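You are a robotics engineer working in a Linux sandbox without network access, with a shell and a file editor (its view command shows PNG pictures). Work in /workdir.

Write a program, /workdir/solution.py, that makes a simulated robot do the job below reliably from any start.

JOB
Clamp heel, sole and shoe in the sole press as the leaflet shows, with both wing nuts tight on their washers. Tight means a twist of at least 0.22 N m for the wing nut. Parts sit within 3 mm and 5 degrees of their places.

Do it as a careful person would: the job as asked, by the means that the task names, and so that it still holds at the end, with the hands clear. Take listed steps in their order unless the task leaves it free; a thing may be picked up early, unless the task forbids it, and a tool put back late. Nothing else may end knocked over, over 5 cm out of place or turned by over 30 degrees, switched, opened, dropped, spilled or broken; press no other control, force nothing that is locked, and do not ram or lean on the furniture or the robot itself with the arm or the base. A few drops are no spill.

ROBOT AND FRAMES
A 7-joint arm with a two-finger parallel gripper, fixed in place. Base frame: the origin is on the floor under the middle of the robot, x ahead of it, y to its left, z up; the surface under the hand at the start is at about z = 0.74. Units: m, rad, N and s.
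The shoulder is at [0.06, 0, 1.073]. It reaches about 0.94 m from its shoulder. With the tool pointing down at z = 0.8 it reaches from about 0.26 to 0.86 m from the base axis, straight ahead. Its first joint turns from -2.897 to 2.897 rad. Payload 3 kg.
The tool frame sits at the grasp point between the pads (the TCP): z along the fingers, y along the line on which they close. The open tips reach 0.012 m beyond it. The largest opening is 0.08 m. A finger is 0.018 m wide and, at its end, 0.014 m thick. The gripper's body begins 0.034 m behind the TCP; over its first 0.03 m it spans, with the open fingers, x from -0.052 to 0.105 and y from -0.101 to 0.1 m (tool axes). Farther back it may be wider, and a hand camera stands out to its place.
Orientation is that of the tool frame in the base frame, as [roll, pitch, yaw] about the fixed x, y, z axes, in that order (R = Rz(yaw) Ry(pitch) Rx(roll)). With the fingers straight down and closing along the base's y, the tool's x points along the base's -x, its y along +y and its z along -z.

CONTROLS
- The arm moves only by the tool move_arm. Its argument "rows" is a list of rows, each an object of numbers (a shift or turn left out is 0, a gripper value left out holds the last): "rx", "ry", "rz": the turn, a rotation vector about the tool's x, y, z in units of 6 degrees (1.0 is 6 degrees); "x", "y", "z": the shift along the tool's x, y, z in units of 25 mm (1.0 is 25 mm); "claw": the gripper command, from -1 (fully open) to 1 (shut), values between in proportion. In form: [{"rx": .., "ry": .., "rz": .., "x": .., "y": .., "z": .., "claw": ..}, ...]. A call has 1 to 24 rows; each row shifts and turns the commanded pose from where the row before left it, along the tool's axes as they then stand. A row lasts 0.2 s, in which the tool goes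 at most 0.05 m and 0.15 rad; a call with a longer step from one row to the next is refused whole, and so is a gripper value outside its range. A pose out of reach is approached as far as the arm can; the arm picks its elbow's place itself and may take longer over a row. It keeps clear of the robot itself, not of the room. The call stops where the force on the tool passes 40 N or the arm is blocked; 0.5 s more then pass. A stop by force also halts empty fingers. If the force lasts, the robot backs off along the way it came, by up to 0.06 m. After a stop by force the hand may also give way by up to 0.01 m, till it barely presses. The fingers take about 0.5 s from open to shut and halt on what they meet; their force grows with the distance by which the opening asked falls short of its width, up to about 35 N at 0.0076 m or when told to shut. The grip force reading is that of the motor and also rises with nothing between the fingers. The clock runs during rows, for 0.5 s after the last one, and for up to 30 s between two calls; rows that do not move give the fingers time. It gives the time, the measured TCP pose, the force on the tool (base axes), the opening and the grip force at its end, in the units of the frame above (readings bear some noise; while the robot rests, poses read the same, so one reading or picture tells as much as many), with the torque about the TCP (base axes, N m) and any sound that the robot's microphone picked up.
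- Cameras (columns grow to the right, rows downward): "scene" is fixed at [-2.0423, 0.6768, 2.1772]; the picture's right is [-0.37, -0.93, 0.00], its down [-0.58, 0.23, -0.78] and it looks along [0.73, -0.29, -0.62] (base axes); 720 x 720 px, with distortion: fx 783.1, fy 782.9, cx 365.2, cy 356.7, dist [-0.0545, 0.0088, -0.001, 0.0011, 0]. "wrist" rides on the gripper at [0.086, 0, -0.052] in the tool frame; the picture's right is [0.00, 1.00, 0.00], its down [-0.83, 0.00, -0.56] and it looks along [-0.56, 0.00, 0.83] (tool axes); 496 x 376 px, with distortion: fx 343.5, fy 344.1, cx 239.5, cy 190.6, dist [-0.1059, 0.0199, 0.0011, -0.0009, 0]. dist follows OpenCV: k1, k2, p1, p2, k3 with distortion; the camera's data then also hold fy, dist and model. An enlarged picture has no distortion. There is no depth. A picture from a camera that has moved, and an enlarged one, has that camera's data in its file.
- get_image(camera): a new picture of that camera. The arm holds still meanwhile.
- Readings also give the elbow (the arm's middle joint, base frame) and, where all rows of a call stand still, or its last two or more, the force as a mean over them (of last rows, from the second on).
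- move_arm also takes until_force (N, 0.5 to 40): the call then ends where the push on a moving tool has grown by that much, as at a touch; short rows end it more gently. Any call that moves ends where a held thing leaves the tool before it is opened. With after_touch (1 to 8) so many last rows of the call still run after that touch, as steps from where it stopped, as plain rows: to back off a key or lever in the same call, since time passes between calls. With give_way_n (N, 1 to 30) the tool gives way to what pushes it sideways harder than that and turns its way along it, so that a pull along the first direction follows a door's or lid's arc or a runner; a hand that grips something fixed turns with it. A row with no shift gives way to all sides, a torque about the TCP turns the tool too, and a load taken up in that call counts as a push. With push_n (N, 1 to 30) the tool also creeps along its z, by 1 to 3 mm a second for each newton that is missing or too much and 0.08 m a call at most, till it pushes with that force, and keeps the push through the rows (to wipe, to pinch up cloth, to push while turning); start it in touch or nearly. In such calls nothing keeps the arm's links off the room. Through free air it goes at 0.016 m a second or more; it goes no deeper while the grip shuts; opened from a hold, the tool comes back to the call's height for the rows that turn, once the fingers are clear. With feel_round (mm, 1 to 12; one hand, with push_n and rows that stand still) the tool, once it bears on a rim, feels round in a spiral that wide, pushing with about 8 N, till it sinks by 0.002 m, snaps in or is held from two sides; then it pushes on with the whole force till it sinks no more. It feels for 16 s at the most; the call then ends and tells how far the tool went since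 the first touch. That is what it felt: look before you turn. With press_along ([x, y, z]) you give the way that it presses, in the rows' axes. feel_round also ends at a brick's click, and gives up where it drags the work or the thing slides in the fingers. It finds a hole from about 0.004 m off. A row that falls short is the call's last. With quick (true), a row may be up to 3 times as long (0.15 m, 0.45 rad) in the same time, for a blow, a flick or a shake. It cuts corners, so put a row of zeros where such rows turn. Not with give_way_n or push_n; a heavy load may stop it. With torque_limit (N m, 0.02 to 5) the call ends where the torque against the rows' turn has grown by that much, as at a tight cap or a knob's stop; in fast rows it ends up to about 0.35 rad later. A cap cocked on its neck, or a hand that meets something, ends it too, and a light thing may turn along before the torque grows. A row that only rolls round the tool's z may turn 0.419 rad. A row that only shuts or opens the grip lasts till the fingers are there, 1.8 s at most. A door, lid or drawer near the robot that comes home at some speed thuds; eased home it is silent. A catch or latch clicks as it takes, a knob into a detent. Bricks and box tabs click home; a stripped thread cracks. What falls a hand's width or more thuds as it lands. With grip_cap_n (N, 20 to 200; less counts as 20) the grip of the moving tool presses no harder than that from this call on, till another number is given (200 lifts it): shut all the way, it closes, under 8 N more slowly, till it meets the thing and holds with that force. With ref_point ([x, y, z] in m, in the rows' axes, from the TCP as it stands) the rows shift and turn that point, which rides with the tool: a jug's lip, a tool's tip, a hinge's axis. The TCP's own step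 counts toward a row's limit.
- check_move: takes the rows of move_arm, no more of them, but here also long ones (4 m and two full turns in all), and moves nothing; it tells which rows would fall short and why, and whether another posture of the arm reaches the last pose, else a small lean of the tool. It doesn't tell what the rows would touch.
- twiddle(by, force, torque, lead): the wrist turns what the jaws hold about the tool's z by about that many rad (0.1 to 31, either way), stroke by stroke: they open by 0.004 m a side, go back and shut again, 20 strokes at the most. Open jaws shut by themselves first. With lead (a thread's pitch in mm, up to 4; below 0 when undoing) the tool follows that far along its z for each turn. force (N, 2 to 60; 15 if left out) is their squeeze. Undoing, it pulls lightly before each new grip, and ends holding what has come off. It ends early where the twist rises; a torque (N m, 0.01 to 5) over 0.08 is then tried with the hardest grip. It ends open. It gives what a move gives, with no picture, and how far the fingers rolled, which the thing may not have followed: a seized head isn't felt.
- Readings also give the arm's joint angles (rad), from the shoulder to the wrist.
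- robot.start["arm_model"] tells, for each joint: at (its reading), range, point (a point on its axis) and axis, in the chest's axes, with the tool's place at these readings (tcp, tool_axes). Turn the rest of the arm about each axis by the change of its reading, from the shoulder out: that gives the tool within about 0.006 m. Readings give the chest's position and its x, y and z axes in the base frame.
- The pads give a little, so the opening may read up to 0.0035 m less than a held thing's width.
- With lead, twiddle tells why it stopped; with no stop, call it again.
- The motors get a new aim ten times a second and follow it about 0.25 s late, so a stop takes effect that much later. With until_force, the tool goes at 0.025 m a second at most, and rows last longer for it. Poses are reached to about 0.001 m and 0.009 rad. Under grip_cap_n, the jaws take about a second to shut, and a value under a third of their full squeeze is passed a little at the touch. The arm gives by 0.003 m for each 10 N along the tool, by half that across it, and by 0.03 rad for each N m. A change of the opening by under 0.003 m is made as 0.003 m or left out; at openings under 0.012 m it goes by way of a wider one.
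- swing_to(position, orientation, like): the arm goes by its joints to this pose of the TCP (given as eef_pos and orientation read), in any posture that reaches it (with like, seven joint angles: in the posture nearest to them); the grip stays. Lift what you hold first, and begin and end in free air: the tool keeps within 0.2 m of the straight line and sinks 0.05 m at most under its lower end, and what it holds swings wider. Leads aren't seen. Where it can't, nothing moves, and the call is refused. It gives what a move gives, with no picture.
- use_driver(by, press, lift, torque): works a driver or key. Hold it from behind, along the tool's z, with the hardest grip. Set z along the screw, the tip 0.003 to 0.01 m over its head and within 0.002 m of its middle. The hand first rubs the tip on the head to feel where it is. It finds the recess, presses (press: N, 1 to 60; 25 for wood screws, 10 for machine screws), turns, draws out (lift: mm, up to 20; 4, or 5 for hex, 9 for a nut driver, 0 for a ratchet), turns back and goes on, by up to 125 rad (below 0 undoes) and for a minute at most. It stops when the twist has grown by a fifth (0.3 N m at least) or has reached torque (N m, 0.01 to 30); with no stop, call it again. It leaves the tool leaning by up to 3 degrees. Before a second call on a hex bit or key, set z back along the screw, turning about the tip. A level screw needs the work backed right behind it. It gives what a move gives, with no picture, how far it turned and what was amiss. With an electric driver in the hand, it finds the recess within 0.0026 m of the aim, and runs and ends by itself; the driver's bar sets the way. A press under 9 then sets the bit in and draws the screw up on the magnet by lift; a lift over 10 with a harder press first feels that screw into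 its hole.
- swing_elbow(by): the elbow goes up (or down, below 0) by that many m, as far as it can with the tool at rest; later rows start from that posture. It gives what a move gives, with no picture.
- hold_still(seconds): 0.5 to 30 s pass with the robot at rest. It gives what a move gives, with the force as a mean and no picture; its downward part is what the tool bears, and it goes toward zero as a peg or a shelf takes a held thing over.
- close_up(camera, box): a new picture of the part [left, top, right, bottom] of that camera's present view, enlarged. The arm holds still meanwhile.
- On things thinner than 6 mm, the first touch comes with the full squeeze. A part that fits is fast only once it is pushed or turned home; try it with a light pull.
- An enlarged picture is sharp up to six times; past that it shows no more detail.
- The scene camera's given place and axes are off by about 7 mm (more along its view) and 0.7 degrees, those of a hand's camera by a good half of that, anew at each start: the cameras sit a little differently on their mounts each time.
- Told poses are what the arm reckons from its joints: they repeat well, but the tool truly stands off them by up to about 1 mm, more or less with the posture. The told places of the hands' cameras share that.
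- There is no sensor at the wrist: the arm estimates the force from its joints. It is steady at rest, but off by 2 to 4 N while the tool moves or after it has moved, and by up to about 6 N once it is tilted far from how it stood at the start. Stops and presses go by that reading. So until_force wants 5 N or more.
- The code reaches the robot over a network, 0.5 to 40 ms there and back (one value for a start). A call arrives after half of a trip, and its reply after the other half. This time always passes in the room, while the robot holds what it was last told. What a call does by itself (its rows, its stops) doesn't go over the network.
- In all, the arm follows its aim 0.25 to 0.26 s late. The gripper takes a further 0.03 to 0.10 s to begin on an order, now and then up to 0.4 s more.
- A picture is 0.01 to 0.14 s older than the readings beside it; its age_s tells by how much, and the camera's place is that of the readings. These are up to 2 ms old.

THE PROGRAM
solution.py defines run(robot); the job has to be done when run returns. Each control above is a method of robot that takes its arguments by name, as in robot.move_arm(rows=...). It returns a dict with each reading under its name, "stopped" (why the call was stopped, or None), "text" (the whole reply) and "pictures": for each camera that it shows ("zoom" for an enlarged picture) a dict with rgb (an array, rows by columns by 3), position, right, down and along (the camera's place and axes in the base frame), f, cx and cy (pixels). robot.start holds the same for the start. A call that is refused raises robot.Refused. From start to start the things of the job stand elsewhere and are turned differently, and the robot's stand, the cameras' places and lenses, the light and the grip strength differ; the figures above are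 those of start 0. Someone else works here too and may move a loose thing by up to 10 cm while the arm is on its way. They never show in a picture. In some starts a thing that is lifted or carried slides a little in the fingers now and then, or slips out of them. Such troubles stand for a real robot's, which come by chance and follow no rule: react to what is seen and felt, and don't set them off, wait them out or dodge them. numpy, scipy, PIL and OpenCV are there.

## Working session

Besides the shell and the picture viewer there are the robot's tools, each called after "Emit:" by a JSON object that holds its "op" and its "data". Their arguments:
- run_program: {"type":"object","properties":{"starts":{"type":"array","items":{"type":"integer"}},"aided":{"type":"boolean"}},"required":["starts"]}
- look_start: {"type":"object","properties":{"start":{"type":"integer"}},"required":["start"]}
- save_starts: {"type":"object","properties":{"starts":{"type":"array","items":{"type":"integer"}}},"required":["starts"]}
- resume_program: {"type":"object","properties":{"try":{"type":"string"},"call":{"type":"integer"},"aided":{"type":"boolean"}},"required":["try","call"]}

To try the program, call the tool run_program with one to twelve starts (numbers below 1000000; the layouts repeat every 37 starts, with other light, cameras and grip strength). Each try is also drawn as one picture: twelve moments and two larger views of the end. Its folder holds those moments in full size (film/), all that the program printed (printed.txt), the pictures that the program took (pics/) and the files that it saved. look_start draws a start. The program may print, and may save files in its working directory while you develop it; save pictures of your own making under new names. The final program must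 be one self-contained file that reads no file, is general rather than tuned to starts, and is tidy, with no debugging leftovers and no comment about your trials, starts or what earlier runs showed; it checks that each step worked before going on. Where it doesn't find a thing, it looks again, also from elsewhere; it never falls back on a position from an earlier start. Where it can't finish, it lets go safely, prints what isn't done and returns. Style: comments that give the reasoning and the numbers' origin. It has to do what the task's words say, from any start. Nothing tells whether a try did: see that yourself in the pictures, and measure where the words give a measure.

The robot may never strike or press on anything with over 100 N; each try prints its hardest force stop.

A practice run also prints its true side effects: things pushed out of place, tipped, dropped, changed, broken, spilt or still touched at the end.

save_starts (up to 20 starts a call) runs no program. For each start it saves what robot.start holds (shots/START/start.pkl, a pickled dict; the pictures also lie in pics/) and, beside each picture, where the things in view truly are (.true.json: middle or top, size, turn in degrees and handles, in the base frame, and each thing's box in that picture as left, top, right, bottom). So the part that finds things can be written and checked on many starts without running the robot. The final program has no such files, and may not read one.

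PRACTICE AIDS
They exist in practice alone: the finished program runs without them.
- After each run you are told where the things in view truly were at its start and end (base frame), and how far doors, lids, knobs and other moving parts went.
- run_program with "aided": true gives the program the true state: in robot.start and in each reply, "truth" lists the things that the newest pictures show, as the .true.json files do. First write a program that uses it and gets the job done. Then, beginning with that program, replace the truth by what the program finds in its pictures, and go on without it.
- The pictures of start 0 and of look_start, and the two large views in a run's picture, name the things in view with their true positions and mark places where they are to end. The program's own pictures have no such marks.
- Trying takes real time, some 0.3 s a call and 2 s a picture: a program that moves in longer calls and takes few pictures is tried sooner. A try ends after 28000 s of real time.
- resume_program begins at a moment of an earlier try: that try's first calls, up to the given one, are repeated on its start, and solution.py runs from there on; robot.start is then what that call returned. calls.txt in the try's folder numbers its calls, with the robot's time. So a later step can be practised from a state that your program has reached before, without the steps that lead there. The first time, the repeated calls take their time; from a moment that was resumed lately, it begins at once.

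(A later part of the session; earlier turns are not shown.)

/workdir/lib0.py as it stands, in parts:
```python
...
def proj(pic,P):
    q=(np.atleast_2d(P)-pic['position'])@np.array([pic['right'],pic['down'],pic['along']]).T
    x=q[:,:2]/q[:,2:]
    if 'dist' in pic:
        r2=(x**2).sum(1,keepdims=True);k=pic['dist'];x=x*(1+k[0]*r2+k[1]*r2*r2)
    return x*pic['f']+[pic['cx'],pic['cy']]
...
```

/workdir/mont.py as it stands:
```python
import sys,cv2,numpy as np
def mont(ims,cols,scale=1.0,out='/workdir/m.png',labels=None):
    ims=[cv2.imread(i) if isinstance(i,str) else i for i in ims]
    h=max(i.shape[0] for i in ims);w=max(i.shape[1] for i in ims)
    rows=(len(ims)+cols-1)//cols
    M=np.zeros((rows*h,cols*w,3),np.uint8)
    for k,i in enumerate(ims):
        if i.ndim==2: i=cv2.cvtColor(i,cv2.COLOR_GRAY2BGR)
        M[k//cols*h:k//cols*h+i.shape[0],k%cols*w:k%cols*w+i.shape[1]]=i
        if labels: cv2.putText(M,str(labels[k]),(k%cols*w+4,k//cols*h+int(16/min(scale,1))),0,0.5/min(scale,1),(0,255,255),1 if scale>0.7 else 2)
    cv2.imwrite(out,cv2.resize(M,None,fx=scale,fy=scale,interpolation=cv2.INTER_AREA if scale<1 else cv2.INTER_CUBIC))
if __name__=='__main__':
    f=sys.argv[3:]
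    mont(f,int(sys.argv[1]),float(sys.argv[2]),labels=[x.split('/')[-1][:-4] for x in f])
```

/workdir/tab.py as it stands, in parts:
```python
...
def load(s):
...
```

View /workdir/m2.png

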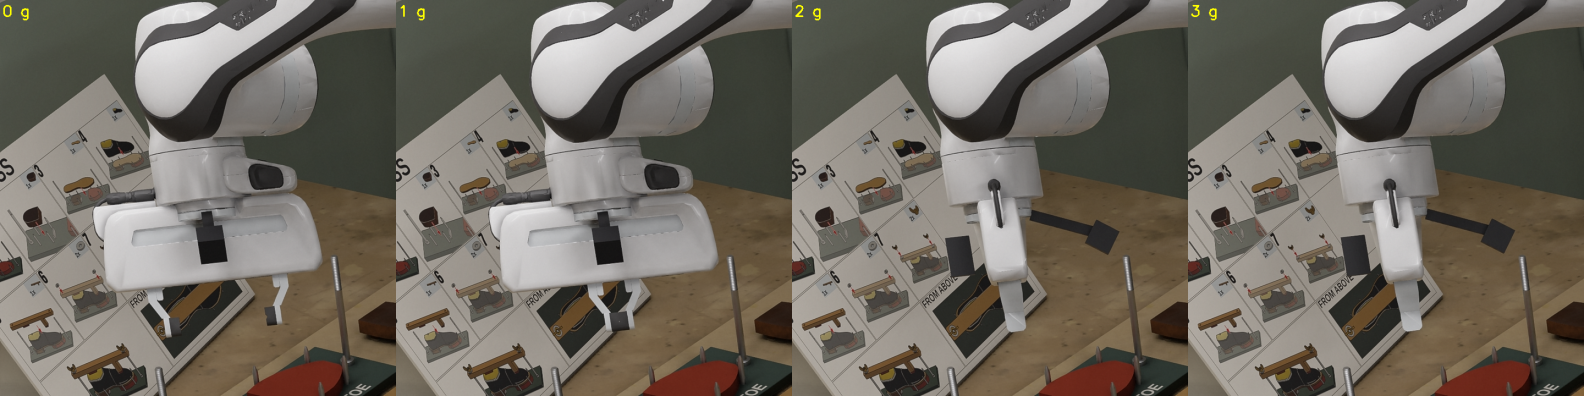

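View /workdir/m.png

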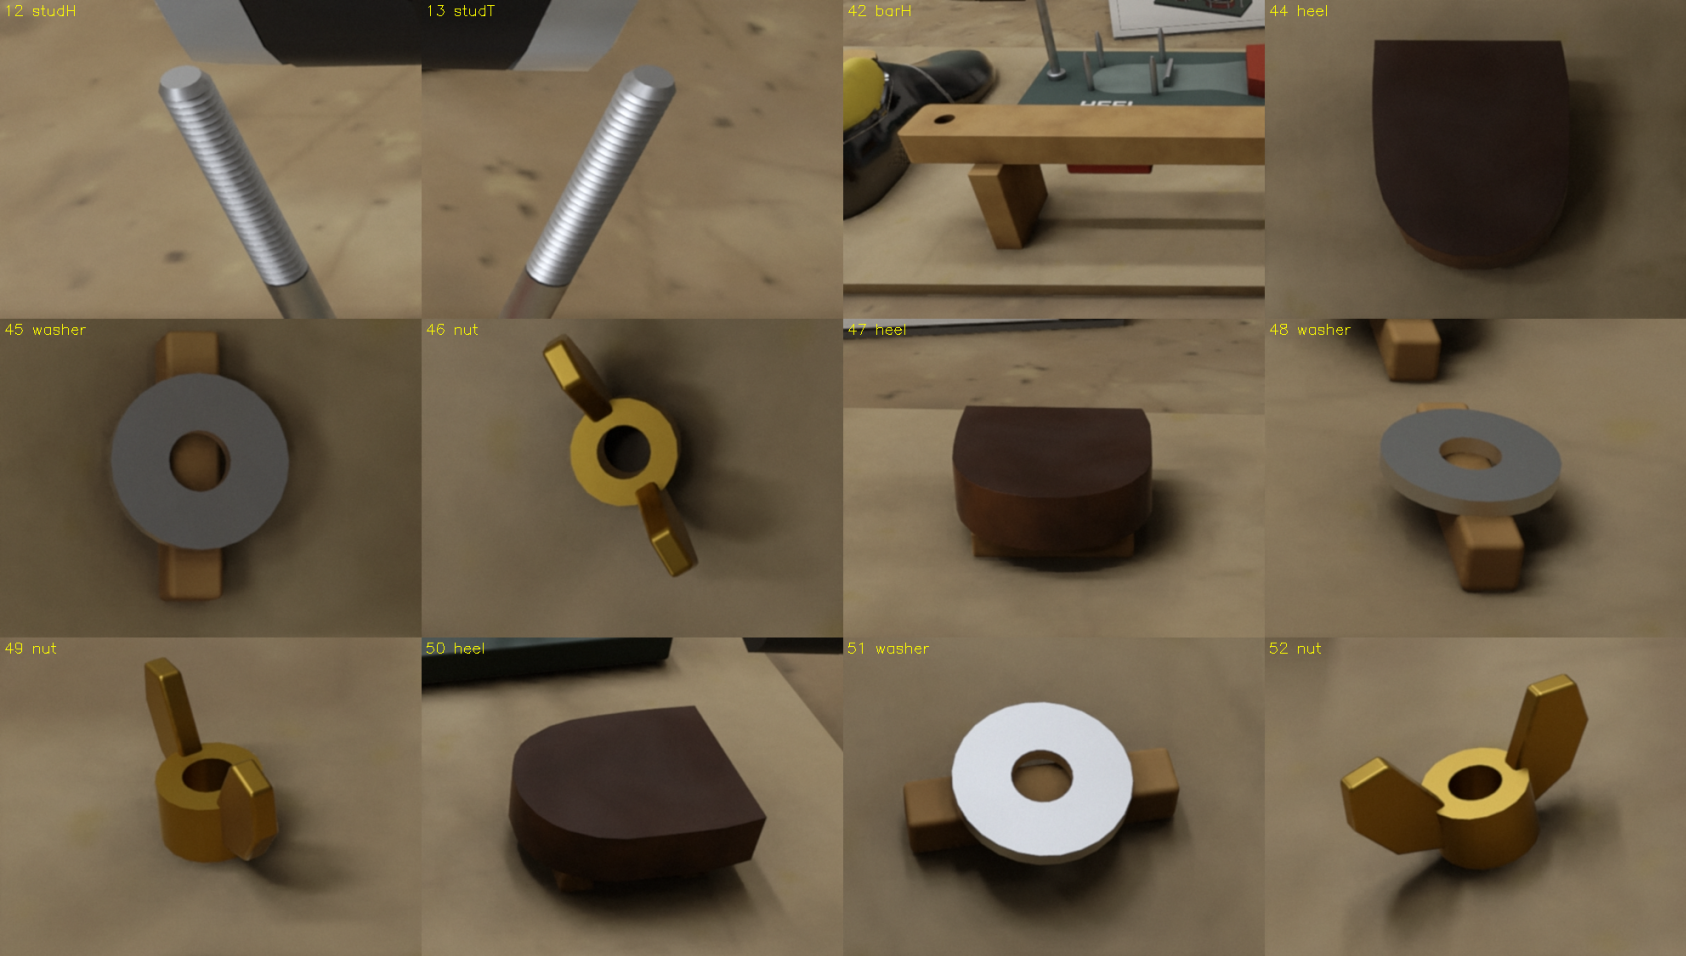

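```bash
mkdir -p /workdir/src; cd /workdir; cat > src/a_geom.py <<'E'
import cv2
import numpy as np
from scipy.spatial import ConvexHull
from scipy.spatial.transform import Rotation

# ---------------------------------------------------------------- poses and solids

inv = np.linalg.inv
norm = np.linalg.norm


def shift(x=0.0, y=0.0, z=0.0):
    T = np.eye(4)
    T[:3, 3] = x, y, z
    return T


def turn(x=0.0, y=0.0, z=0.0):
    """The pose turned by the rotation vector (x, y, z), in degrees."""
    T = np.eye(4)
    T[:3, :3] = cv2.Rodrigues(np.radians([x, y, z]))[0]
    return T


def nudge(d):
    """The pose given by three shifts and a rotation vector."""
    return shift(*d[:3]) @ turn(*d[3:6])


def rotvec(T):
    return Rotation.from_matrix(T[:3, :3]).as_rotvec(degrees=True)


def carry(T, points):
    return np.asarray(points, float) @ T[:3, :3].T + T[:3, 3]


def unit(v):
    return v / np.maximum(norm(v, axis=-1, keepdims=True), 1e-12)


def wrap(angle):
    return (angle + 180) % 360 - 180


def yaw_of(T):
    """The turn about the vertical that is left once the tilt of an upright thing is taken out."""
    return np.degrees(np.arctan2(T[1, 0] - T[0, 1], T[0, 0] + T[1, 1]))


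def tilt_of(T):
    return np.degrees(np.arccos(np.clip(T[2, 2], -1, 1)))


def along_segments(a, b, counts):
    """Evenly spread points on the segments a-b, and the segment that each lies on."""
    index = np.repeat(np.arange(len(a)), counts)
    part = (np.arange(len(index)) - (np.cumsum(counts) - counts)[index] + 0.5) / counts[index]
    return a[index] + (b - a)[index] * part[:, None], index


class Solid:
    """A convex body, with the colour class by which its outline is found (None: not sought)."""

    def __init__(self, corners, colour=None):
        corners = np.asarray(corners, float)
        hull = ConvexHull(corners)
        self.colour = colour
        self.corners = corners[hull.vertices]
        self.planes = np.unique(hull.equations.round(6), axis=0)
        ends, normals = [], []
        for i, neighbours in enumerate(hull.neighbors):
            for k, j in enumerate(neighbours):
                if i < j and hull.equations[i, :3] @ hull.equations[j, :3] < 0.99999:
                    ends.append(corners[np.delete(hull.simplices[i], k)])
                    normals.append(hull.equations[[i, j], :3])
        self.ends, self.normals = np.array(ends), np.array(normals)
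        self.low, self.high = self.corners.min(0), self.corners.max(0)

    def distance(self, points):
        """How far the points are outside (never too much; below zero inside)."""
        return (points @ self.planes[:, :3].T + self.planes[:, 3]).max(1)

    def hides(self, eye, points, grow=0.0, beyond=False):
        """Which lines of sight meet the body before their point (with beyond: anywhere)."""
        at_eye = self.planes[:, :3] @ eye + self.planes[:, 3] - grow
        rate = (points - eye) @ self.planes[:, :3].T
        rate[np.abs(rate) < 1e-9] = 1e-9
        t = -at_eye / rate
        enter = np.where(rate < 0, t, 0).max(1)
        leave = np.where(rate > 0, t, np.inf).min(1)
        return enter < (leave if beyond else np.minimum(leave, 1))


def box(x0, x1, y0, y1, z0, z1, colour=None):
    return Solid([(x, y, z) for x in (x0, x1) for y in (y0, y1) for z in (z0, z1)], colour)


def prism(outline, z0, z1, colour=None):
    return Solid([(x, y, z) for x, y in outline for z in (z0, z1)], colour)


def ring(x, y, z, radius, count=24):
    a = np.arange(count) * 2 * np.pi / count
    return np.c_[x + radius * np.cos(a), y + radius * np.sin(a), np.full(count, z)]


def turned(x, y, profile, colour=None, count=24):
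    """A round body from (radius, height) pairs."""
    return Solid(np.vstack([ring(x, y, z, r, count) for r, z in profile]), colour)


class Shape:
    """Convex solids, and marks: closed lines (holes, prints) that are seen from above."""

    def __init__(self, solids, marks=()):
        self.solids, self.marks = list(solids), [np.asarray(m, float) for m in marks]
        self.corners = np.vstack([s.corners for s in self.solids])
E
cat > dev.py <<'E'
import sys,pickle,glob
sys.path.insert(0,'/workdir/src')
from a_geom import *
from mont import mont
np.set_printoptions(precision=2,suppress=True,linewidth=160)
class V:
    def __init__(s,l):
        p=l['pic']; s.tag=l['tag']; s.rgb=p['rgb']; s.f=p['f']; s.c=np.array([p['cx'],p['cy']])
        T=np.eye(4); T[:3,:3]=Rotation.from_matrix(np.array([p['right'],p['down'],p['along']]).T).as_matrix(); T[:3,3]=np.array(p['position'])*1000
        s.told=T; s.im=cv2.GaussianBlur(s.rgb.astype(np.float32),(0,0),0.7)
    def proj(s,T,P):
        q=carry(T,P); return q[:,:2]/q[:,2:]*s.f+s.c
def edges(shape,v,T,step=5,crease=True,occl=()):
    eye=inv(T)[:3,3]; PP=[];DD=[];SS=[]
    for k,s in enumerate(shape.solids):
        if s.colour is None: continue
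        facing=np.einsum('eij,ej->ei',s.normals,unit(eye-s.ends[:,0]))
        sil=facing[:,0]*facing[:,1]<0
        cre=(facing.min(1)>0.15)&((s.normals[:,0]*s.normals[:,1]).sum(1)<0.6)&crease
        e=s.ends[sil|cre]; L=norm(v.proj(T,e[:,0])-v.proj(T,e[:,1]),axis=1)
        P,i=along_segments(e[:,0],e[:,1],np.ceil(L/step).astype(int))
        ok=np.ones(len(P),bool)
        for o in list(shape.solids)+list(occl):
            if o is not s: ok&=~o.hides(eye,P,-0.05)
        PP.append(P[ok]);DD.append(unit(e[i,1]-e[i,0])[ok]);SS.append(np.full(ok.sum(),k))
    for k,m in enumerate(shape.marks):
        b=np.roll(m,-1,0);L=norm(v.proj(T,m)-v.proj(T,b),axis=1)
        P,i=along_segments(m,b,np.ceil(L/step).astype(int)); ok=np.ones(len(P),bool)
        for o in shape.solids: ok&=~o.hides(eye,P,-0.05)
        PP.append(P[ok]);DD.append(unit(b-m)[i][ok]);SS.append(np.full(ok.sum(),100+k))
    P=np.vstack(PP);D=np.vstack(DD);S=np.concatenate(SS)
    u=v.proj(T,P); t=unit(v.proj(T,P+D*0.1)-u); n=np.c_[t[:,1],-t[:,0]]
    h,w=v.rgb.shape[:2]; ok=(u>4).all(1)&(u<[w-5,h-5]).all(1)
    return P[ok],u[ok],n[ok],S[ok]
def search(v,u,n,R):
    s=np.arange(-R-1,R+1.01,0.5)
    xy=(u[:,None]+n[:,None]*s[None,:,None]).astype(np.float32)
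    t=np.c_[-n[:,1],n[:,0]].astype(np.float32)[:,None]
    pr=sum(cv2.remap(v.im,xy+t*k,None,cv2.INTER_LINEAR,borderMode=cv2.BORDER_REPLICATE) for k in(-1.5,0,1.5))/3
    g=norm(pr[:,2:]-pr[:,:-2],axis=2); s=s[1:-1]
    pk=(g[:,1:-1]>=g[:,2:])&(g[:,1:-1]>g[:,:-2])
    j=(g[:,1:-1]*pk*np.exp(-0.5*(s[1:-1]/R*1.3)**2)).argmax(1)+1; r=np.arange(len(u))
    a,b,c=g[r,j-1],g[r,j],g[r,j+1]
    off=s[j]+0.25*(a-c)/np.minimum(a-2*b+c,-1e-6)
    return off,b*pk[r,j-1]
def draw(v,T,shape,sc=2,**k):
    im=cv2.resize(v.rgb[:,:,::-1],None,fx=sc,fy=sc,interpolation=cv2.INTER_CUBIC)
    for u in edges(shape,v,T,3,**k)[1]: cv2.circle(im,tuple(np.round(((u+0.5)*sc-0.5)*16).astype(int)),8,(255,0,255),-1,cv2.LINE_AA,4)
    return np.ascontiguousarray(im[::-1,::-1])
def ortho(v,T,x0,x1,y0,y1,z,res):
    xs=np.arange(x0,x1,1/res);ys=np.arange(y1,y0,-1/res);X,Y=np.meshgrid(xs,ys)
    u=v.proj(T,np.c_[X.ravel(),Y.ravel(),np.full(X.size,z)]).reshape(*X.shape,2).astype(np.float32)
    return cv2.remap(v.rgb[:,:,::-1],u,None,cv2.INTER_CUBIC)
def grid(im,x0,x1,y0,y1,res,st=10):
    o=im.copy()
    for x in range(int(np.ceil(x0/st)*st),int(x1),st):
        cv2.line(o,(int(round((x-x0)*res)),0),(int(round((x-x0)*res)),9999),(255,255,0),1)
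    for y in range(int(np.ceil(y0/st)*st),int(y1),st):
        cv2.line(o,(0,int(round((y1-y)*res))),(9999,int(round((y1-y)*res))),(255,255,0),1)
    o=cv2.addWeighted(o,0.25,im,0.75,0)
    for x in range(int(np.ceil(x0/st)*st),int(x1),st): cv2.putText(o,str(x),(int((x-x0)*res)-8,10),0,0.33,(0,255,255))
    for y in range(int(np.ceil(y0/st)*st),int(y1),st): cv2.putText(o,str(y),(0,int((y1-y)*res)+3),0,0.33,(0,255,255))
    return o
E
cat > g1.py <<'E'
from dev import *
D=pickle.load(open('runs/006_start28/rec.pkl','rb'))
W0=shift(*(D['c']*1000+[0,0,749]))@turn(z=np.degrees(D['a']))@shift(0,60,0)
vs=[V(l) for l in D['L'] if l['tag'][:4] in('pres','stud')]
def model(g):
    return Shape([box(-g[0],g[0],-g[1],g[1],0,g[2],'t')]+[turned(s*g[3],0,[(g[5],g[4]-25),(g[5],g[4]-1.2),(g[5]-1.2,g[4])],'s') for s in(-1,1)]+[turned(s*g[3],0,[(5,12),(5,g[4]-26)]) for s in(-1,1)])
def warp(P,S,g0,g):
    Q=P.copy(); m=S==0; Q[m]=P[m]*g[:3]/g0[:3]
    m=S>0; sg=np.sign(P[m,0]); Q[m,0]=sg*g[3]+(P[m,0]-sg*g0[3])*g[5]/g0[5]; Q[m,1]*=g[5]/g0[5]; Q[m,2]+=g[4]-g0[4]
    return Q
x=np.r_[np.zeros(12),170,60,12,150,144,4,0,0]
sig=np.r_[5,5,5,1,1,1,3,3,3,.01,.01,1,2,2,3,3,3,1,1,1]; x0=x.copy()
def Tv(v,x): return inv(v.told@nudge(x[:6]))@W0@nudge(x[6:12])
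for Rmm,tags in [(6,'pres')]*3+[(3,'pres')]*3+[(1.5,'pres')]*2+[(3,'')]*3+[(1.5,'')]*3+[(0.8,'')]*4:
    M=model(x[12:]);obs=[];g0=x[12:].copy()
    for v in vs:
        if not v.tag.startswith(tags): continue
        T=Tv(v,x);P,u,n,S=edges(M,v,T)
        k=(P[:,2]>1)&((S==0)|(P[:,2]>g0[4]-24));P,u,n,S=P[k],u[k],n[k],S[k]
        if len(P)==0: continue
        sc=v.f/carry(T,P)[:,2]
        off,g=search(v,u,n,max(2,round(Rmm*np.median(sc))));k=g>3
        obs.append((v,P[k],(u+n*off[:,None])[k],n[k],S[k],sc[k]))
    def res(x): return [((v.proj(Tv(v,x),warp(P,S,g0,x[12:]))+x[18:20]-u)*n).sum(1)/sc for v,P,u,n,S,sc in obs]
    for it in range(4):
        r=np.concatenate(res(x));J=np.array([(np.concatenate(res(x+e*1e-3))-r)/1e-3 for e in np.eye(len(x))]).T
        w=1/(1+(r/(Rmm/3))**2)/0.5**2
        H=J.T@(J*w[:,None])+np.diag(1/sig**2);x=x-np.linalg.solve(H,J.T@(w*r)+(x-x0)/sig**2)
    print(Rmm,x,np.median(abs(r)).round(3))
print([(o[0].tag,len(r),np.median(abs(r)).round(2).item()) for o,r in zip(obs,res(x)) if len(r)])
pickle.dump((nudge(x[:6]),W0@nudge(x[6:12])),open('cal28.pkl','wb'))
mont([draw(v,Tv(v,x),M,1) for v in (vs[1],vs[6],vs[7],vs[8],vs[16],vs[19])],3,1)
E
python3 g1.py | tail -8
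```

```text
1.5 [ -1.28  -2.72   5.33  -0.09  -0.18  -0.31   0.91   0.49  -0.7    0.01   0.03   0.32 165.74  58.52  15.04 147.04 140.27   3.8   -0.21  -0.45] 0.202
1.5 [ -1.36  -2.69   5.69  -0.09  -0.16  -0.34   0.89   0.49  -0.73   0.01   0.03   0.34 165.56  58.46  15.09 146.89 140.18   3.81  -0.21  -0.45] 0.195
1.5 [ -1.4   -2.69   5.84  -0.09  -0.16  -0.34   0.88   0.49  -0.75   0.01   0.03   0.35 165.48  58.43  15.11 146.84 140.15   3.81  -0.2   -0.45] 0.193
0.8 [ -1.63  -2.53   6.8   -0.07  -0.12  -0.46   0.81   0.5   -0.88   0.01   0.02   0.47 165.    58.27  15.26 146.48 139.87   3.82  -0.2   -0.44] 0.17
0.8 [ -1.81  -2.49   8.22  -0.07  -0.1   -0.51   0.77   0.5   -1.07   0.01   0.01   0.52 164.33  58.04  15.46 145.99 139.48   3.82  -0.21  -0.46] 0.156
0.8 [ -1.88  -2.51   9.    -0.07  -0.09  -0.49   0.75   0.5   -1.2    0.01   0.01   0.51 163.97  57.91  15.58 145.8  139.21   3.84  -0.23  -0.46] 0.149
0.8 [ -1.86  -2.51   9.16  -0.07  -0.1   -0.44   0.75   0.51  -1.26   0.     0.01   0.46 163.9   57.89  15.64 145.83 139.1    3.88  -0.25  -0.46] 0.144
[('press', 194, 0.24), ('pressH', 209, 0.14), ('pressT', 209, 0.09), ('studH', 68, 0.11), ('studT', 119, 0.14), ('press', 187, 0.26), ('pressH', 170, 0.04), ('pressT', 189, 0.05), ('studH', 47, 0.23), ('studT', 87, 0.18), ('press', 176, 0.28), ('pressH', 198, 0.12), ('pressT', 193, 0.05), ('studH', 16, 0.07), ('studT', 144, 0.13), ('press', 196, 0.22), ('pressH', 189, 0.31), ('pressT', 161, 0.13), ('studH', 89, 0.05), ('studT', 87, 0.11), ('press', 171, 0.15), ('pressH', 187, 0.16), ('pressT', 200, 0.15), ('studH', 122, 0.08), ('studT', 15, 0.2), ('press', 189, 0.29), ('pressH', 167, 0.07), ('pressT', 185, 0.24), ('studH', 97, 0.6), ('studT', 89, 0.31)]
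```

View /workdir/m.png

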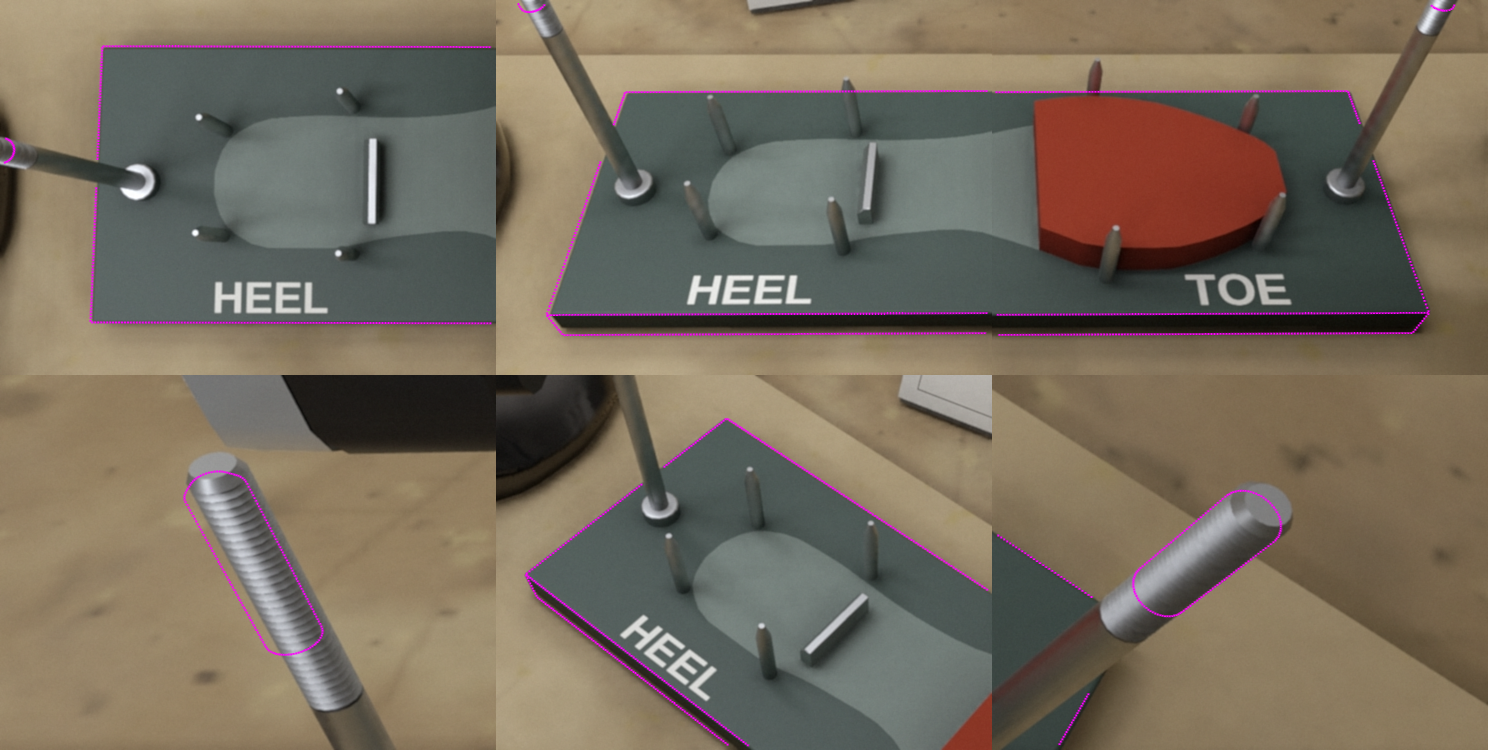

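```bash
cd /workdir; sed -i 's/^sig=np.r_.*; x0/sig=np.r_[5,5,5,1,1,1,3,3,3,.01,.01,1,.001,.001,.001,3,3,1,1,1]; x0/; s/\[(3,.pres.)\]\*3/[(3,"pres")]*6/; s/(3,\x27\x27)\]\*3/(3,"")]*6/' g1.py; python3 g1.py | tail -12 | awk 'NR%3==0||NR==11'
```

```text
3 [ -1.27  -2.95  -3.86  -0.11  -0.18  -0.3    1.     0.5    2.23   0.02   0.06   0.3  170.    60.    12.   150.73 140.72   3.79  -0.23  -0.48] 0.241
1.5 [ -1.33  -2.81  -3.87  -0.09  -0.17  -0.31   0.94   0.5    2.25   0.02   0.04   0.31 170.    60.    12.   150.69 141.01   3.86  -0.2   -0.48] 0.218
0.8 [ -1.25  -2.69  -3.83  -0.07  -0.19  -0.3    0.92   0.53   2.26   0.01   0.02   0.3  170.    60.    12.   150.64 142.71   3.79  -0.19  -0.45] 0.19
0.8 [ -1.3   -2.58  -3.85  -0.06  -0.18  -0.28   0.91   0.55   2.26   0.     0.02   0.28 170.    60.    12.   150.55 143.27   3.67  -0.22  -0.46] 0.182
[('press', 195, 0.23), ('pressH', 208, 0.1), ('pressT', 207, 0.05), ('studH', 67, 0.36), ('studT', 128, 0.2), ('press', 189, 0.32), ('pressH', 197, 0.07), ('pressT', 202, 0.05), ('studH', 86, 0.26), ('studT', 67, 0.4), ('press', 171, 0.34), ('pressH', 199, 0.13), ('pressT', 194, 0.08), ('studH', 6, 0.28), ('studT', 144, 0.29), ('press', 200, 0.25), ('pressH', 186, 0.33), ('pressT', 162, 0.12), ('studH', 79, 0.07), ('studT', 103, 0.22), ('press', 174, 0.16), ('pressH', 191, 0.22), ('pressT', 201, 0.16), ('studH', 130, 0.11), ('studT', 5, 0.08), ('press', 193, 0.33), ('pressH', 165, 0.22), ('pressT', 181, 0.18), ('studH', 112, 0.18), ('studT', 85, 0.4)]
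```

View /workdir/m.png

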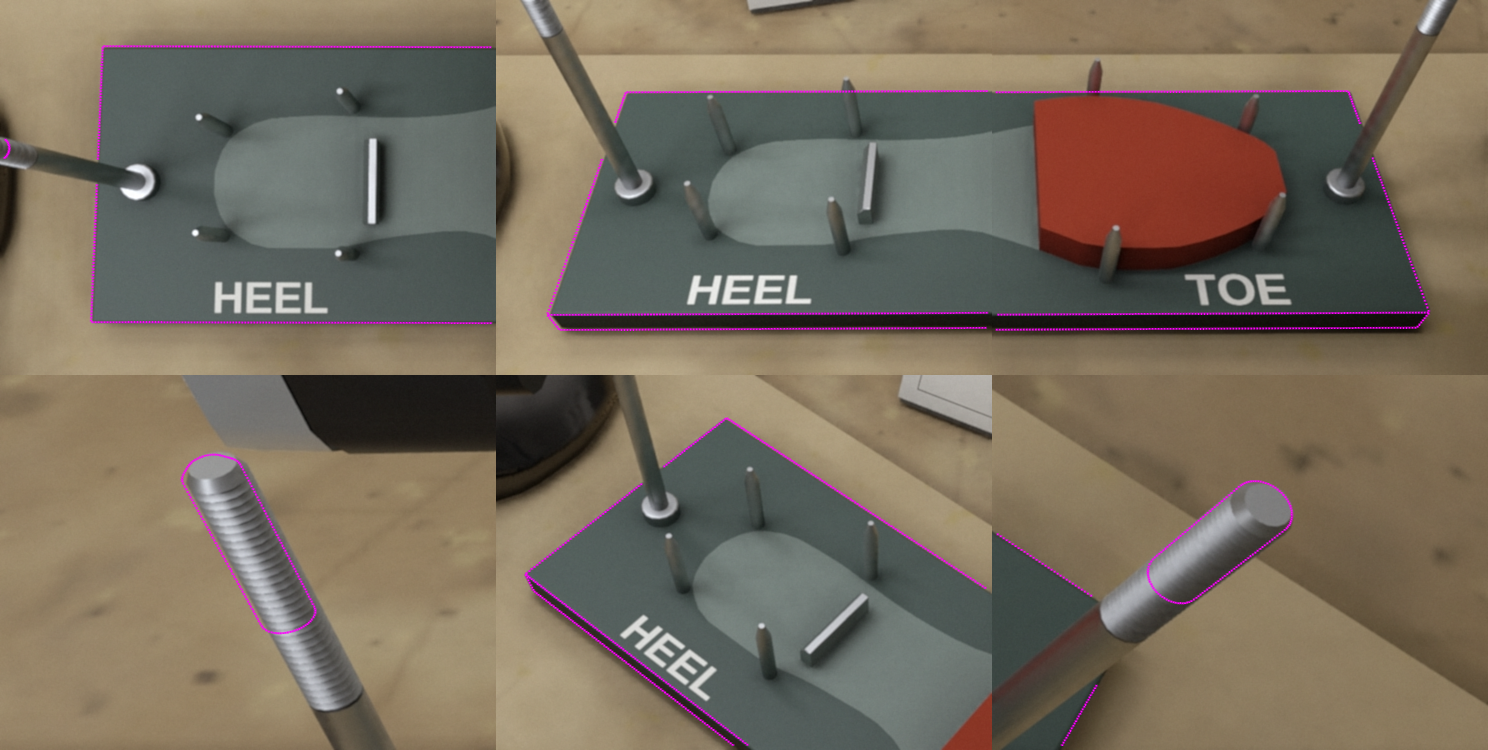

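```bash
cd /workdir; sed -i "s/s.c=np.array(\[p\['cx'\],p\['cy'\]\])/s.c=np.array([p['cx'],p['cy']])-0.5/" dev.py; cat >> dev.py <<'E'
def pfit(vs,Tv,corners,x,sig,sched,keep=None,crease=True,verbose=1,nmarks=0,occl=()):
    """corners(x)-> list of (array,colour); last nmarks are marks"""
    x=np.array(x,float);x0=x.copy();sig=np.array(sig,float)
    for Rmm in sched:
        C=corners(x);ns=len(C)-nmarks;M=Shape([Solid(c,k) for c,k in C[:ns]],[c for c,k in C[ns:]]);allc=np.vstack([c for c,k in C]);o=np.r_[0,np.cumsum([len(c) for c,k in C])]
        obs=[]
        for v in vs:
            T=Tv(v,x);P,u,n,S=edges(M,v,T,crease=crease,occl=occl)
            if keep is not None: k=keep(P,S);P,u,n,S=P[k],u[k],n[k],S[k]
            if len(P)==0: continue
            I=np.zeros((len(P),2),int);F=np.zeros(len(P))
            for s in set(S):
                m=S==s
                if s<100: e=M.solids[s].ends;ci=s
                else: mk=M.marks[s-100];e=np.stack([mk,np.roll(mk,-1,0)],1);ci=ns+s-100
                d=e[:,1]-e[:,0];f=np.clip(((P[m][:,None]-e[:,0])*d).sum(2)/(d*d).sum(1),0,1)
                j=norm(e[:,0]+f[...,None]*d-P[m][:,None],axis=2).argmin(1)
                F[m]=f[np.arange(m.sum()),j];I[m]=norm(e[j][:,:,None]-np.array(C[ci][0]),axis=3).argmin(2)+o[ci]
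            sc=v.f/carry(T,P)[:,2]
            off,g=search(v,u,n,max(2,round(Rmm*np.median(sc))));k=g>2
            obs.append((v,I[k],F[k,None],(u+n*off[:,None])[k],n[k],sc[k]))
        def res(x):
            a=np.vstack([c for c,k in corners(x)])
            return [((v.proj(Tv(v,x),a[I[:,0]]*(1-F)+a[I[:,1]]*F)-u)*n).sum(1)/sc for v,I,F,u,n,sc in obs]
        r=np.concatenate(res(x));J=np.array([(np.concatenate(res(x+e*1e-3))-r)/1e-3 for e in np.eye(len(x))]).T
        for it in range(6):
            r=np.concatenate(res(x));w=1/(1+(r/(Rmm/3))**2)/0.5**2
            H=J.T@(J*w[:,None])+np.diag(1/sig**2);x=x-np.linalg.solve(H,J.T@(w*r)+(x-x0)/sig**2)
    if verbose: print('med res',np.median(abs(r)).round(3),[np.median(abs(r)).round(2).item() for r in res(x) if len(r)])
    C=corners(x);M=Shape([Solid(c,k) for c,k in C[:ns]],[c for c,k in C[ns:]])
    return x,M
def tc(x,y,prof,n=24): return np.vstack([ring(x,y,z,r,n) for r,z in prof])
def tri(obs):
    A=np.zeros((3,3));b=np.zeros(3)
    for v,T,u in obs:
        Ti=inv(T);d=unit(Ti[:3,:3]@np.r_[(np.array(u)-v.c)/v.f,1]);Pm=np.eye(3)-np.outer(d,d);A+=Pm;b+=Pm@Ti[:3,3]
    return np.linalg.solve(A,b)
E
cat > g2.py <<'E'
from dev import *
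D=pickle.load(open('runs/006_start28/rec.pkl','rb'))
mount,W=pickle.load(open('cal28.pkl','rb'))
vs=[V(l) for l in D['L'] if l['tag'][:4] in('pres','stud')]
for i,v in enumerate(vs): v.k=i//5
pins=[(-112,23),(-112,-23),(-62,32),(-62,-32),(49,40),(49,-42),(106,22),(106,-25)]
def corners(x):
    g=x[36:];b=g[0]
    pl=[(sx*(170-i),sy*(60-i),z) for sx in(-1,1) for sy in(-1,1) for i,z in((0,0),(0,12-b),(b,12))]
    C=[(np.array(pl),'t')]+[(tc(s*g[1],0,[(g[3],g[2]-25),(g[3],g[2]-g[4]),(g[3]-g[5],g[2])]),'s') for s in(-1,1)]+[(tc(s*g[1],0,[(5,12),(5,g[2]-26)]),None) for s in(-1,1)]
    C+=[(tc(*g[10+2*i:12+2*i],[(g[6],12),(g[6],g[7]),(g[8],g[9])],16),'p') for i in range(8)]
    C+=[(np.array([(x,y,z) for x,y in((18,38),(18,-36),(50,38),(60,-40),(118,10),(118,-12)) for z in(12,28)]),None)]
    return C
def Tv(v,x): return inv(v.told@mount)@W@nudge(x[6*v.k:6*v.k+6])
x=np.r_[np.zeros(36),1,150,144.3,4,1.2,1.2,2.5,36,0.7,44,np.ravel(pins)]
T1=Tv(vs[1],x);T6=Tv(vs[6],x)
fl=lambda u:(495-u[0],374-u[1])
tips=[tri([(vs[1],T1,fl(a)),(vs[6],T6,fl((b[0]-496,b[1])))]) for a,b in(((198,117),(710,97)),((195,233),(687,183)),((339,91),(846,79)),((338,253),(831,199)))]
print(np.array(tips)); h=np.mean([t[2] for t in tips])
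v=vs[7];Ti=inv(Tv(v,x))
for u in((1097,62),(1116,228),(1256,97),(1283,195)):
    d=Ti[:3,:3]@np.r_[(np.array(fl((u[0]-992,u[1])))-v.c)/v.f,1];tips.append(Ti[:3,3]+d*(h-Ti[2,3])/d[2])
x[46:]=np.array(tips)[:,:2].ravel();x[45]=h;x[43]=h-8
sig=np.r_[np.tile([2,2,2,.5,.5,.5],6),np.ones(26)*2]
keep=lambda P,S:((S==0)&(P[:,2]>1))|((S>0)&(S<3)&(P[:,2]>121))|((S>4)&(P[:,2]>22))
x,M=pfit(vs,Tv,corners,x,sig,[2]*4+[1.2]*4+[0.6]*4,keep)
print(x[:36].reshape(6,6));print(x[36:46]);print(x[46:].reshape(8,2))
pickle.dump(x,open('g2.pkl','wb'))
a=np.hstack([grid(ortho(vs[1],Tv(vs[1],x),-175,0,-65,65,12,4.2),-175,0,-65,65,4.2),grid(ortho(vs[2],Tv(vs[2],x),0,175,-65,65,28,4.2),0,175,-65,65,4.2)])
b=np.hstack([draw(v,Tv(v,x),M,1)[:375,:490] for v in (vs[6],vs[7],vs[8])])
cv2.imwrite('m.png',np.vstack([a[:,:1470],b[:,:1470]]))
E
time python3 g2.py
```

```text
[[-114.36   22.55   47.05]
 [-114.13  -23.08   47.26]
 [ -59.18   33.12   46.7 ]
 [ -58.58  -30.7    46.82]]
med res 0.11 [0.32, 0.06, 0.09, 0.06, 0.04, 0.35, 0.06, 0.06, 0.03, 0.07, 0.48, 0.1, 0.15, 0.14, 0.09, 0.4, 0.08, 0.13, 0.11, 0.07, 0.28, 0.1, 0.13, 0.04, 0.26, 0.06, 0.06, 0.02, 0.03]
[[ 0.06  0.01 -0.44  0.08  0.2   0.07]
 [ 0.62 -0.01 -0.12  0.13 -0.   -0.02]
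 [-0.43 -0.01 -1.31  0.1   0.44  0.02]
 [-0.04 -0.68  0.31 -0.05  0.06  0.07]
 [ 0.08  0.36 -0.35  0.06  0.03 -0.03]
 [ 0.29 -0.15 -0.42  0.04 -0.   -0.07]]
[ -0.14 150.41 143.52   3.98   1.76   0.93   2.97  39.3    1.19  47.21]
[[-114.7    22.75]
 [-114.7   -22.73]
 [ -59.52   33.28]
 [ -59.02  -30.61]
 [  45.61   45.07]
 [  45.09  -43.6 ]
 [ 109.46   23.07]
 [ 109.29  -28.59]]
real	0m8.797s
user	0m10.386s
sys	0m0.252s
```

View /workdir/m.png

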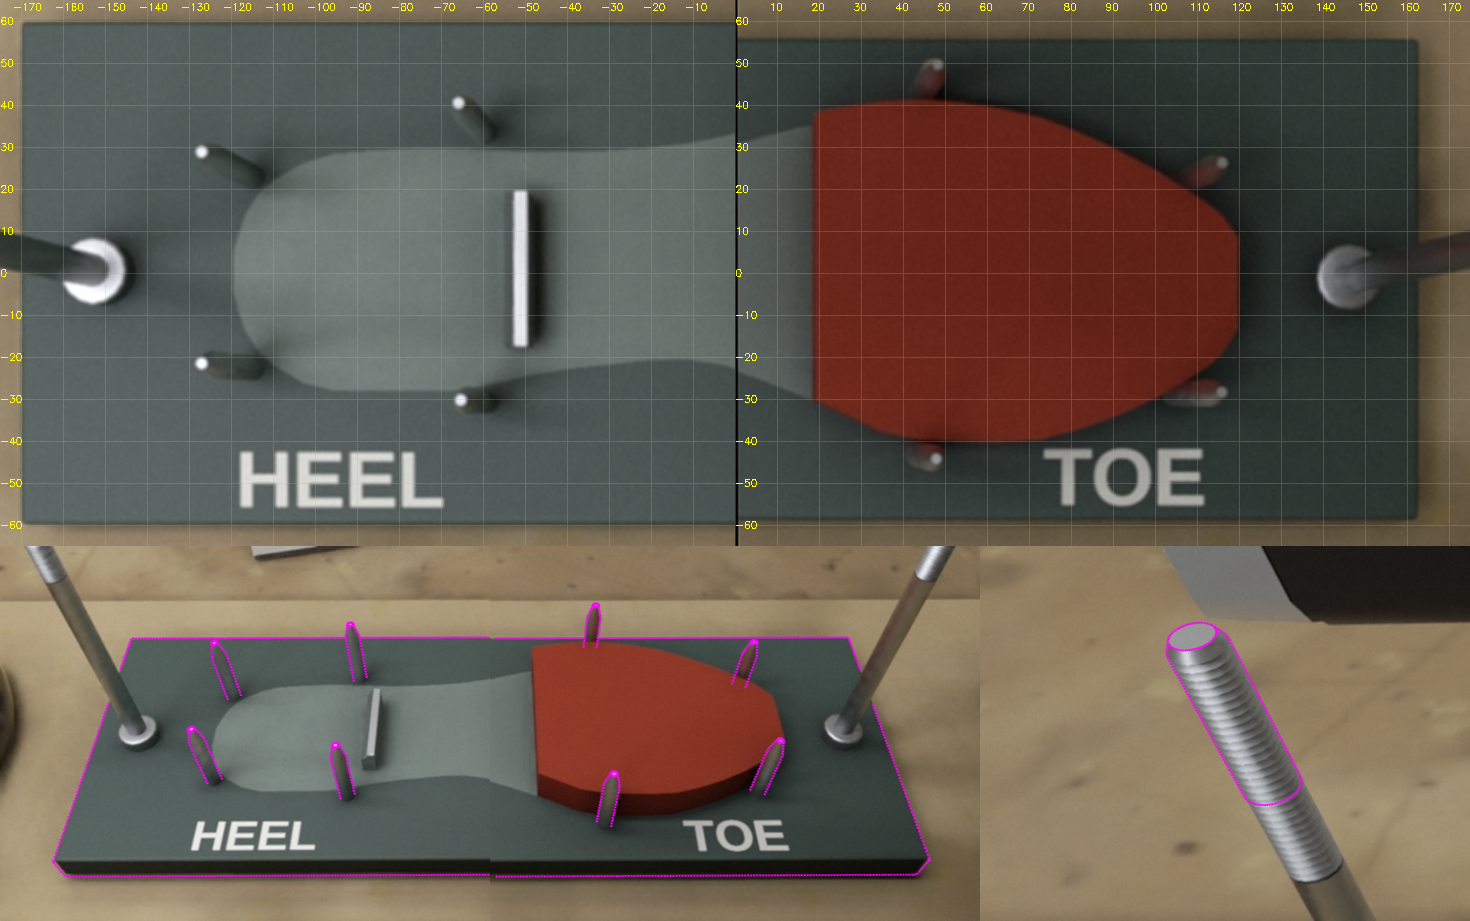

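```bash
cd /workdir; cat > g3.py <<'E'
exec(open('g2.py').read().split("x=np.r_[np.zeros(36)")[0].replace("(170-i)","(170-g[26]-i)").replace("(60-i)","(60-g[27]-i)"))
x0=np.r_[pickle.load(open('g2.pkl','rb')),0,0];x0[37]=150;x0[36]=0.5
sig=np.r_[np.tile([2,2,2,.5,.5,.5],6),np.ones(28)*2];sig[37]=1e-3
keep=lambda P,S:((S==0)&(P[:,2]>1))|((S>0)&(S<3)&(P[:,2]>121))|((S>4)&(P[:,2]>22))
c0=[v.c.copy() for v in vs]
for dc,gam in ((0,1),(0.5,1),(0,2.2),(0.5,2.2)):
    for v,c in zip(vs,c0): v.c=c+dc; v.im=cv2.GaussianBlur(((v.rgb/128.)**gam*128).astype(np.float32),(0,0),0.7)
    x,M=pfit(vs,Tv,corners,x0,sig,[1.2]*3+[0.6]*4,keep)
    print(dc,gam,x[36:46],x[62:],x[:36].reshape(6,6).mean(0))
    pickle.dump(x,open(f'g3_{dc}_{gam}.pkl','wb'))
print(x[46:62])
E
python3 g3.py
```

```text
med res 0.109 [0.32, 0.06, 0.09, 0.05, 0.04, 0.35, 0.06, 0.05, 0.03, 0.07, 0.48, 0.1, 0.15, 0.15, 0.09, 0.39, 0.07, 0.13, 0.11, 0.06, 0.26, 0.09, 0.12, 0.04, 0.27, 0.06, 0.06, 0.02, 0.03]
0 1 [ -0.88 150.   143.31   3.97   1.74   0.93   2.96  39.38   1.19  47.21] [1.11 0.86] [ 0.1  -0.31  0.34  0.08  0.12  0.01]
med res 0.111 [0.32, 0.04, 0.12, 0.06, 0.05, 0.42, 0.06, 0.07, 0.02, 0.04, 0.45, 0.08, 0.15, 0.01, 0.07, 0.51, 0.06, 0.12, 0.09, 0.07, 0.36, 0.08, 0.12, 0.02, 0.16, 0.4, 0.06, 0.07, 0.04, 0.04]
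0.5 1 [ -0.97 150.   143.48   3.98   1.78   0.93   2.98  39.04   1.17  47.2 ] [1.16 0.91] [ 0.21 -0.44  0.16  0.03  0.09 -0.01]
med res 0.107 [0.33, 0.06, 0.11, 0.02, 0.03, 0.37, 0.06, 0.07, 0.03, 0.08, 0.47, 0.12, 0.14, 0.19, 0.07, 0.36, 0.07, 0.12, 0.11, 0.05, 0.25, 0.1, 0.11, 0.03, 0.27, 0.06, 0.06, 0.03, 0.02]
0 2.2 [ -0.82 150.   143.3    3.97   1.84   0.98   2.97  39.53   1.07  47.17] [0.97 0.73] [ 0.07 -0.28  0.27  0.09  0.13  0.01]
med res 0.11 [0.34, 0.04, 0.14, 0.04, 0.04, 0.4, 0.06, 0.07, 0.02, 0.04, 0.52, 0.09, 0.16, 0.05, 0.11, 0.51, 0.05, 0.12, 0.09, 0.07, 0.36, 0.08, 0.08, 0.02, 0.27, 0.35, 0.06, 0.06, 0.04, 0.03]
0.5 2.2 [ -0.85 150.   143.43   3.98   1.8    0.97   2.99  39.09   1.05  47.1 ] [0.99 0.73] [ 0.17 -0.44  0.13  0.04  0.11 -0.  ]
[-114.47   22.77 -114.44  -22.64  -59.34   33.26  -58.83  -30.5    45.65   45.04   45.08  -43.51  109.36   23.03  109.17  -28.55]
```

```bash
cd /workdir; cat > g4.py <<'E'
from dev import *
D=pickle.load(open('runs/006_start28/rec.pkl','rb'))
mount,W=pickle.load(open('cal28.pkl','rb'))
for l in D['L'][14:19]: print(l['tag'],l['pic']['position']*1000,l['pic']['along']*1000,l['pic']['age_s'],l['pic']['f'],l['pic']['cx'],l['pic']['cy'],l['pic']['rgb'].shape)
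vs=[V(l) for l in D['L']]
for i in (4,9,14,19,24,34,44):
    l=D['L'][i];T=np.eye(4);T[:3,:3]=l['R'];T[:3,3]=l['p']*1000;M=inv(T)@vs[i].told;print(M[:3,3],rotvec(M),M[:3,2]*1000)
print([(i,v.tag) for i,v in enumerate(vs)][34:])
T=lambda i:inv(vs[i].told@mount)@W
def og(i,Tp,x0,x1,y0,y1,z,r): return grid(ortho(vs[i],T(i)@Tp,x0,x1,y0,y1,z,r),x0,x1,y0,y1,r)
so=shift(-365.5,-60,8)@turn(z=90);sh=shift(-250,-60,0)@turn(z=90)
ims=[og(34,so,-125,125,-45,45,6,5.5),og(37,sh,-125,125,-45,45,62,5.5),og(36,sh@turn(x=90),-125,125,-30,90,0,5.5)]
cv2.imwrite('m.png',np.vstack(ims))
E
python3 g4.py
```

```text
press [ 667.1  298.3 1100. ] [-268.4  303.3 -914.3] 0.04 321.0 243.4 186.8 (375, 496, 3)
pressH [ 667.1  298.3 1100. ] [-268.4  303.3 -914.3] 0.04 970.6 232.0 -46.4 (375, 496, 3)
pressT [ 667.1  298.3 1100. ] [-268.3  303.4 -914.3] 0.05 765.4 267.0 399.7 (375, 496, 3)
studH [ 667.1  298.3 1100.1] [-268.2  303.4 -914.3] 0.026 2475.2 169.1 -1001.0 (375, 496, 3)
studT [ 667.1  298.3 1100.1] [-268.1  303.5 -914.3] 0.036 1547.6 332.8 867.3 (375, 496, 3)
[ 85.97  -0.68 -52.12] [-26.88 -26.76  87.04] [-562.74    1.41  826.64]
[ 85.8   -0.38 -51.61] [-26.92 -26.75  87.16] [-562.91    1.3   826.52]
[ 86.93  -0.73 -51.7 ] [-26.85 -26.82  87.03] [-562.94    0.51  826.5 ]
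[ 85.95  -0.61 -51.92] [-26.91 -26.84  87.11] [-563.68    0.45  825.99]
[ 85.77   0.48 -52.16] [-26.75 -26.66  87.1 ] [-560.57    0.96  828.11]
[ 85.76  -0.31 -52.22] [-26.88 -26.74  87.04] [-562.54    1.59  826.77]
[ 85.97  -0.68 -52.13] [-26.9 -26.7  87.1] [-562.25    2.01  826.96]
[(34, 'shoe'), (35, 'shoe'), (36, 'shoe'), (37, 'shoe'), (38, 'barH'), (39, 'barT'), (40, 'barH'), (41, 'barT'), (42, 'barH'), (43, 'barT'), (44, 'heel'), (45, 'washer'), (46, 'nut'), (47, 'heel'), (48, 'washer'), (49, 'nut'), (50, 'heel'), (51, 'washer'), (52, 'nut')]
```

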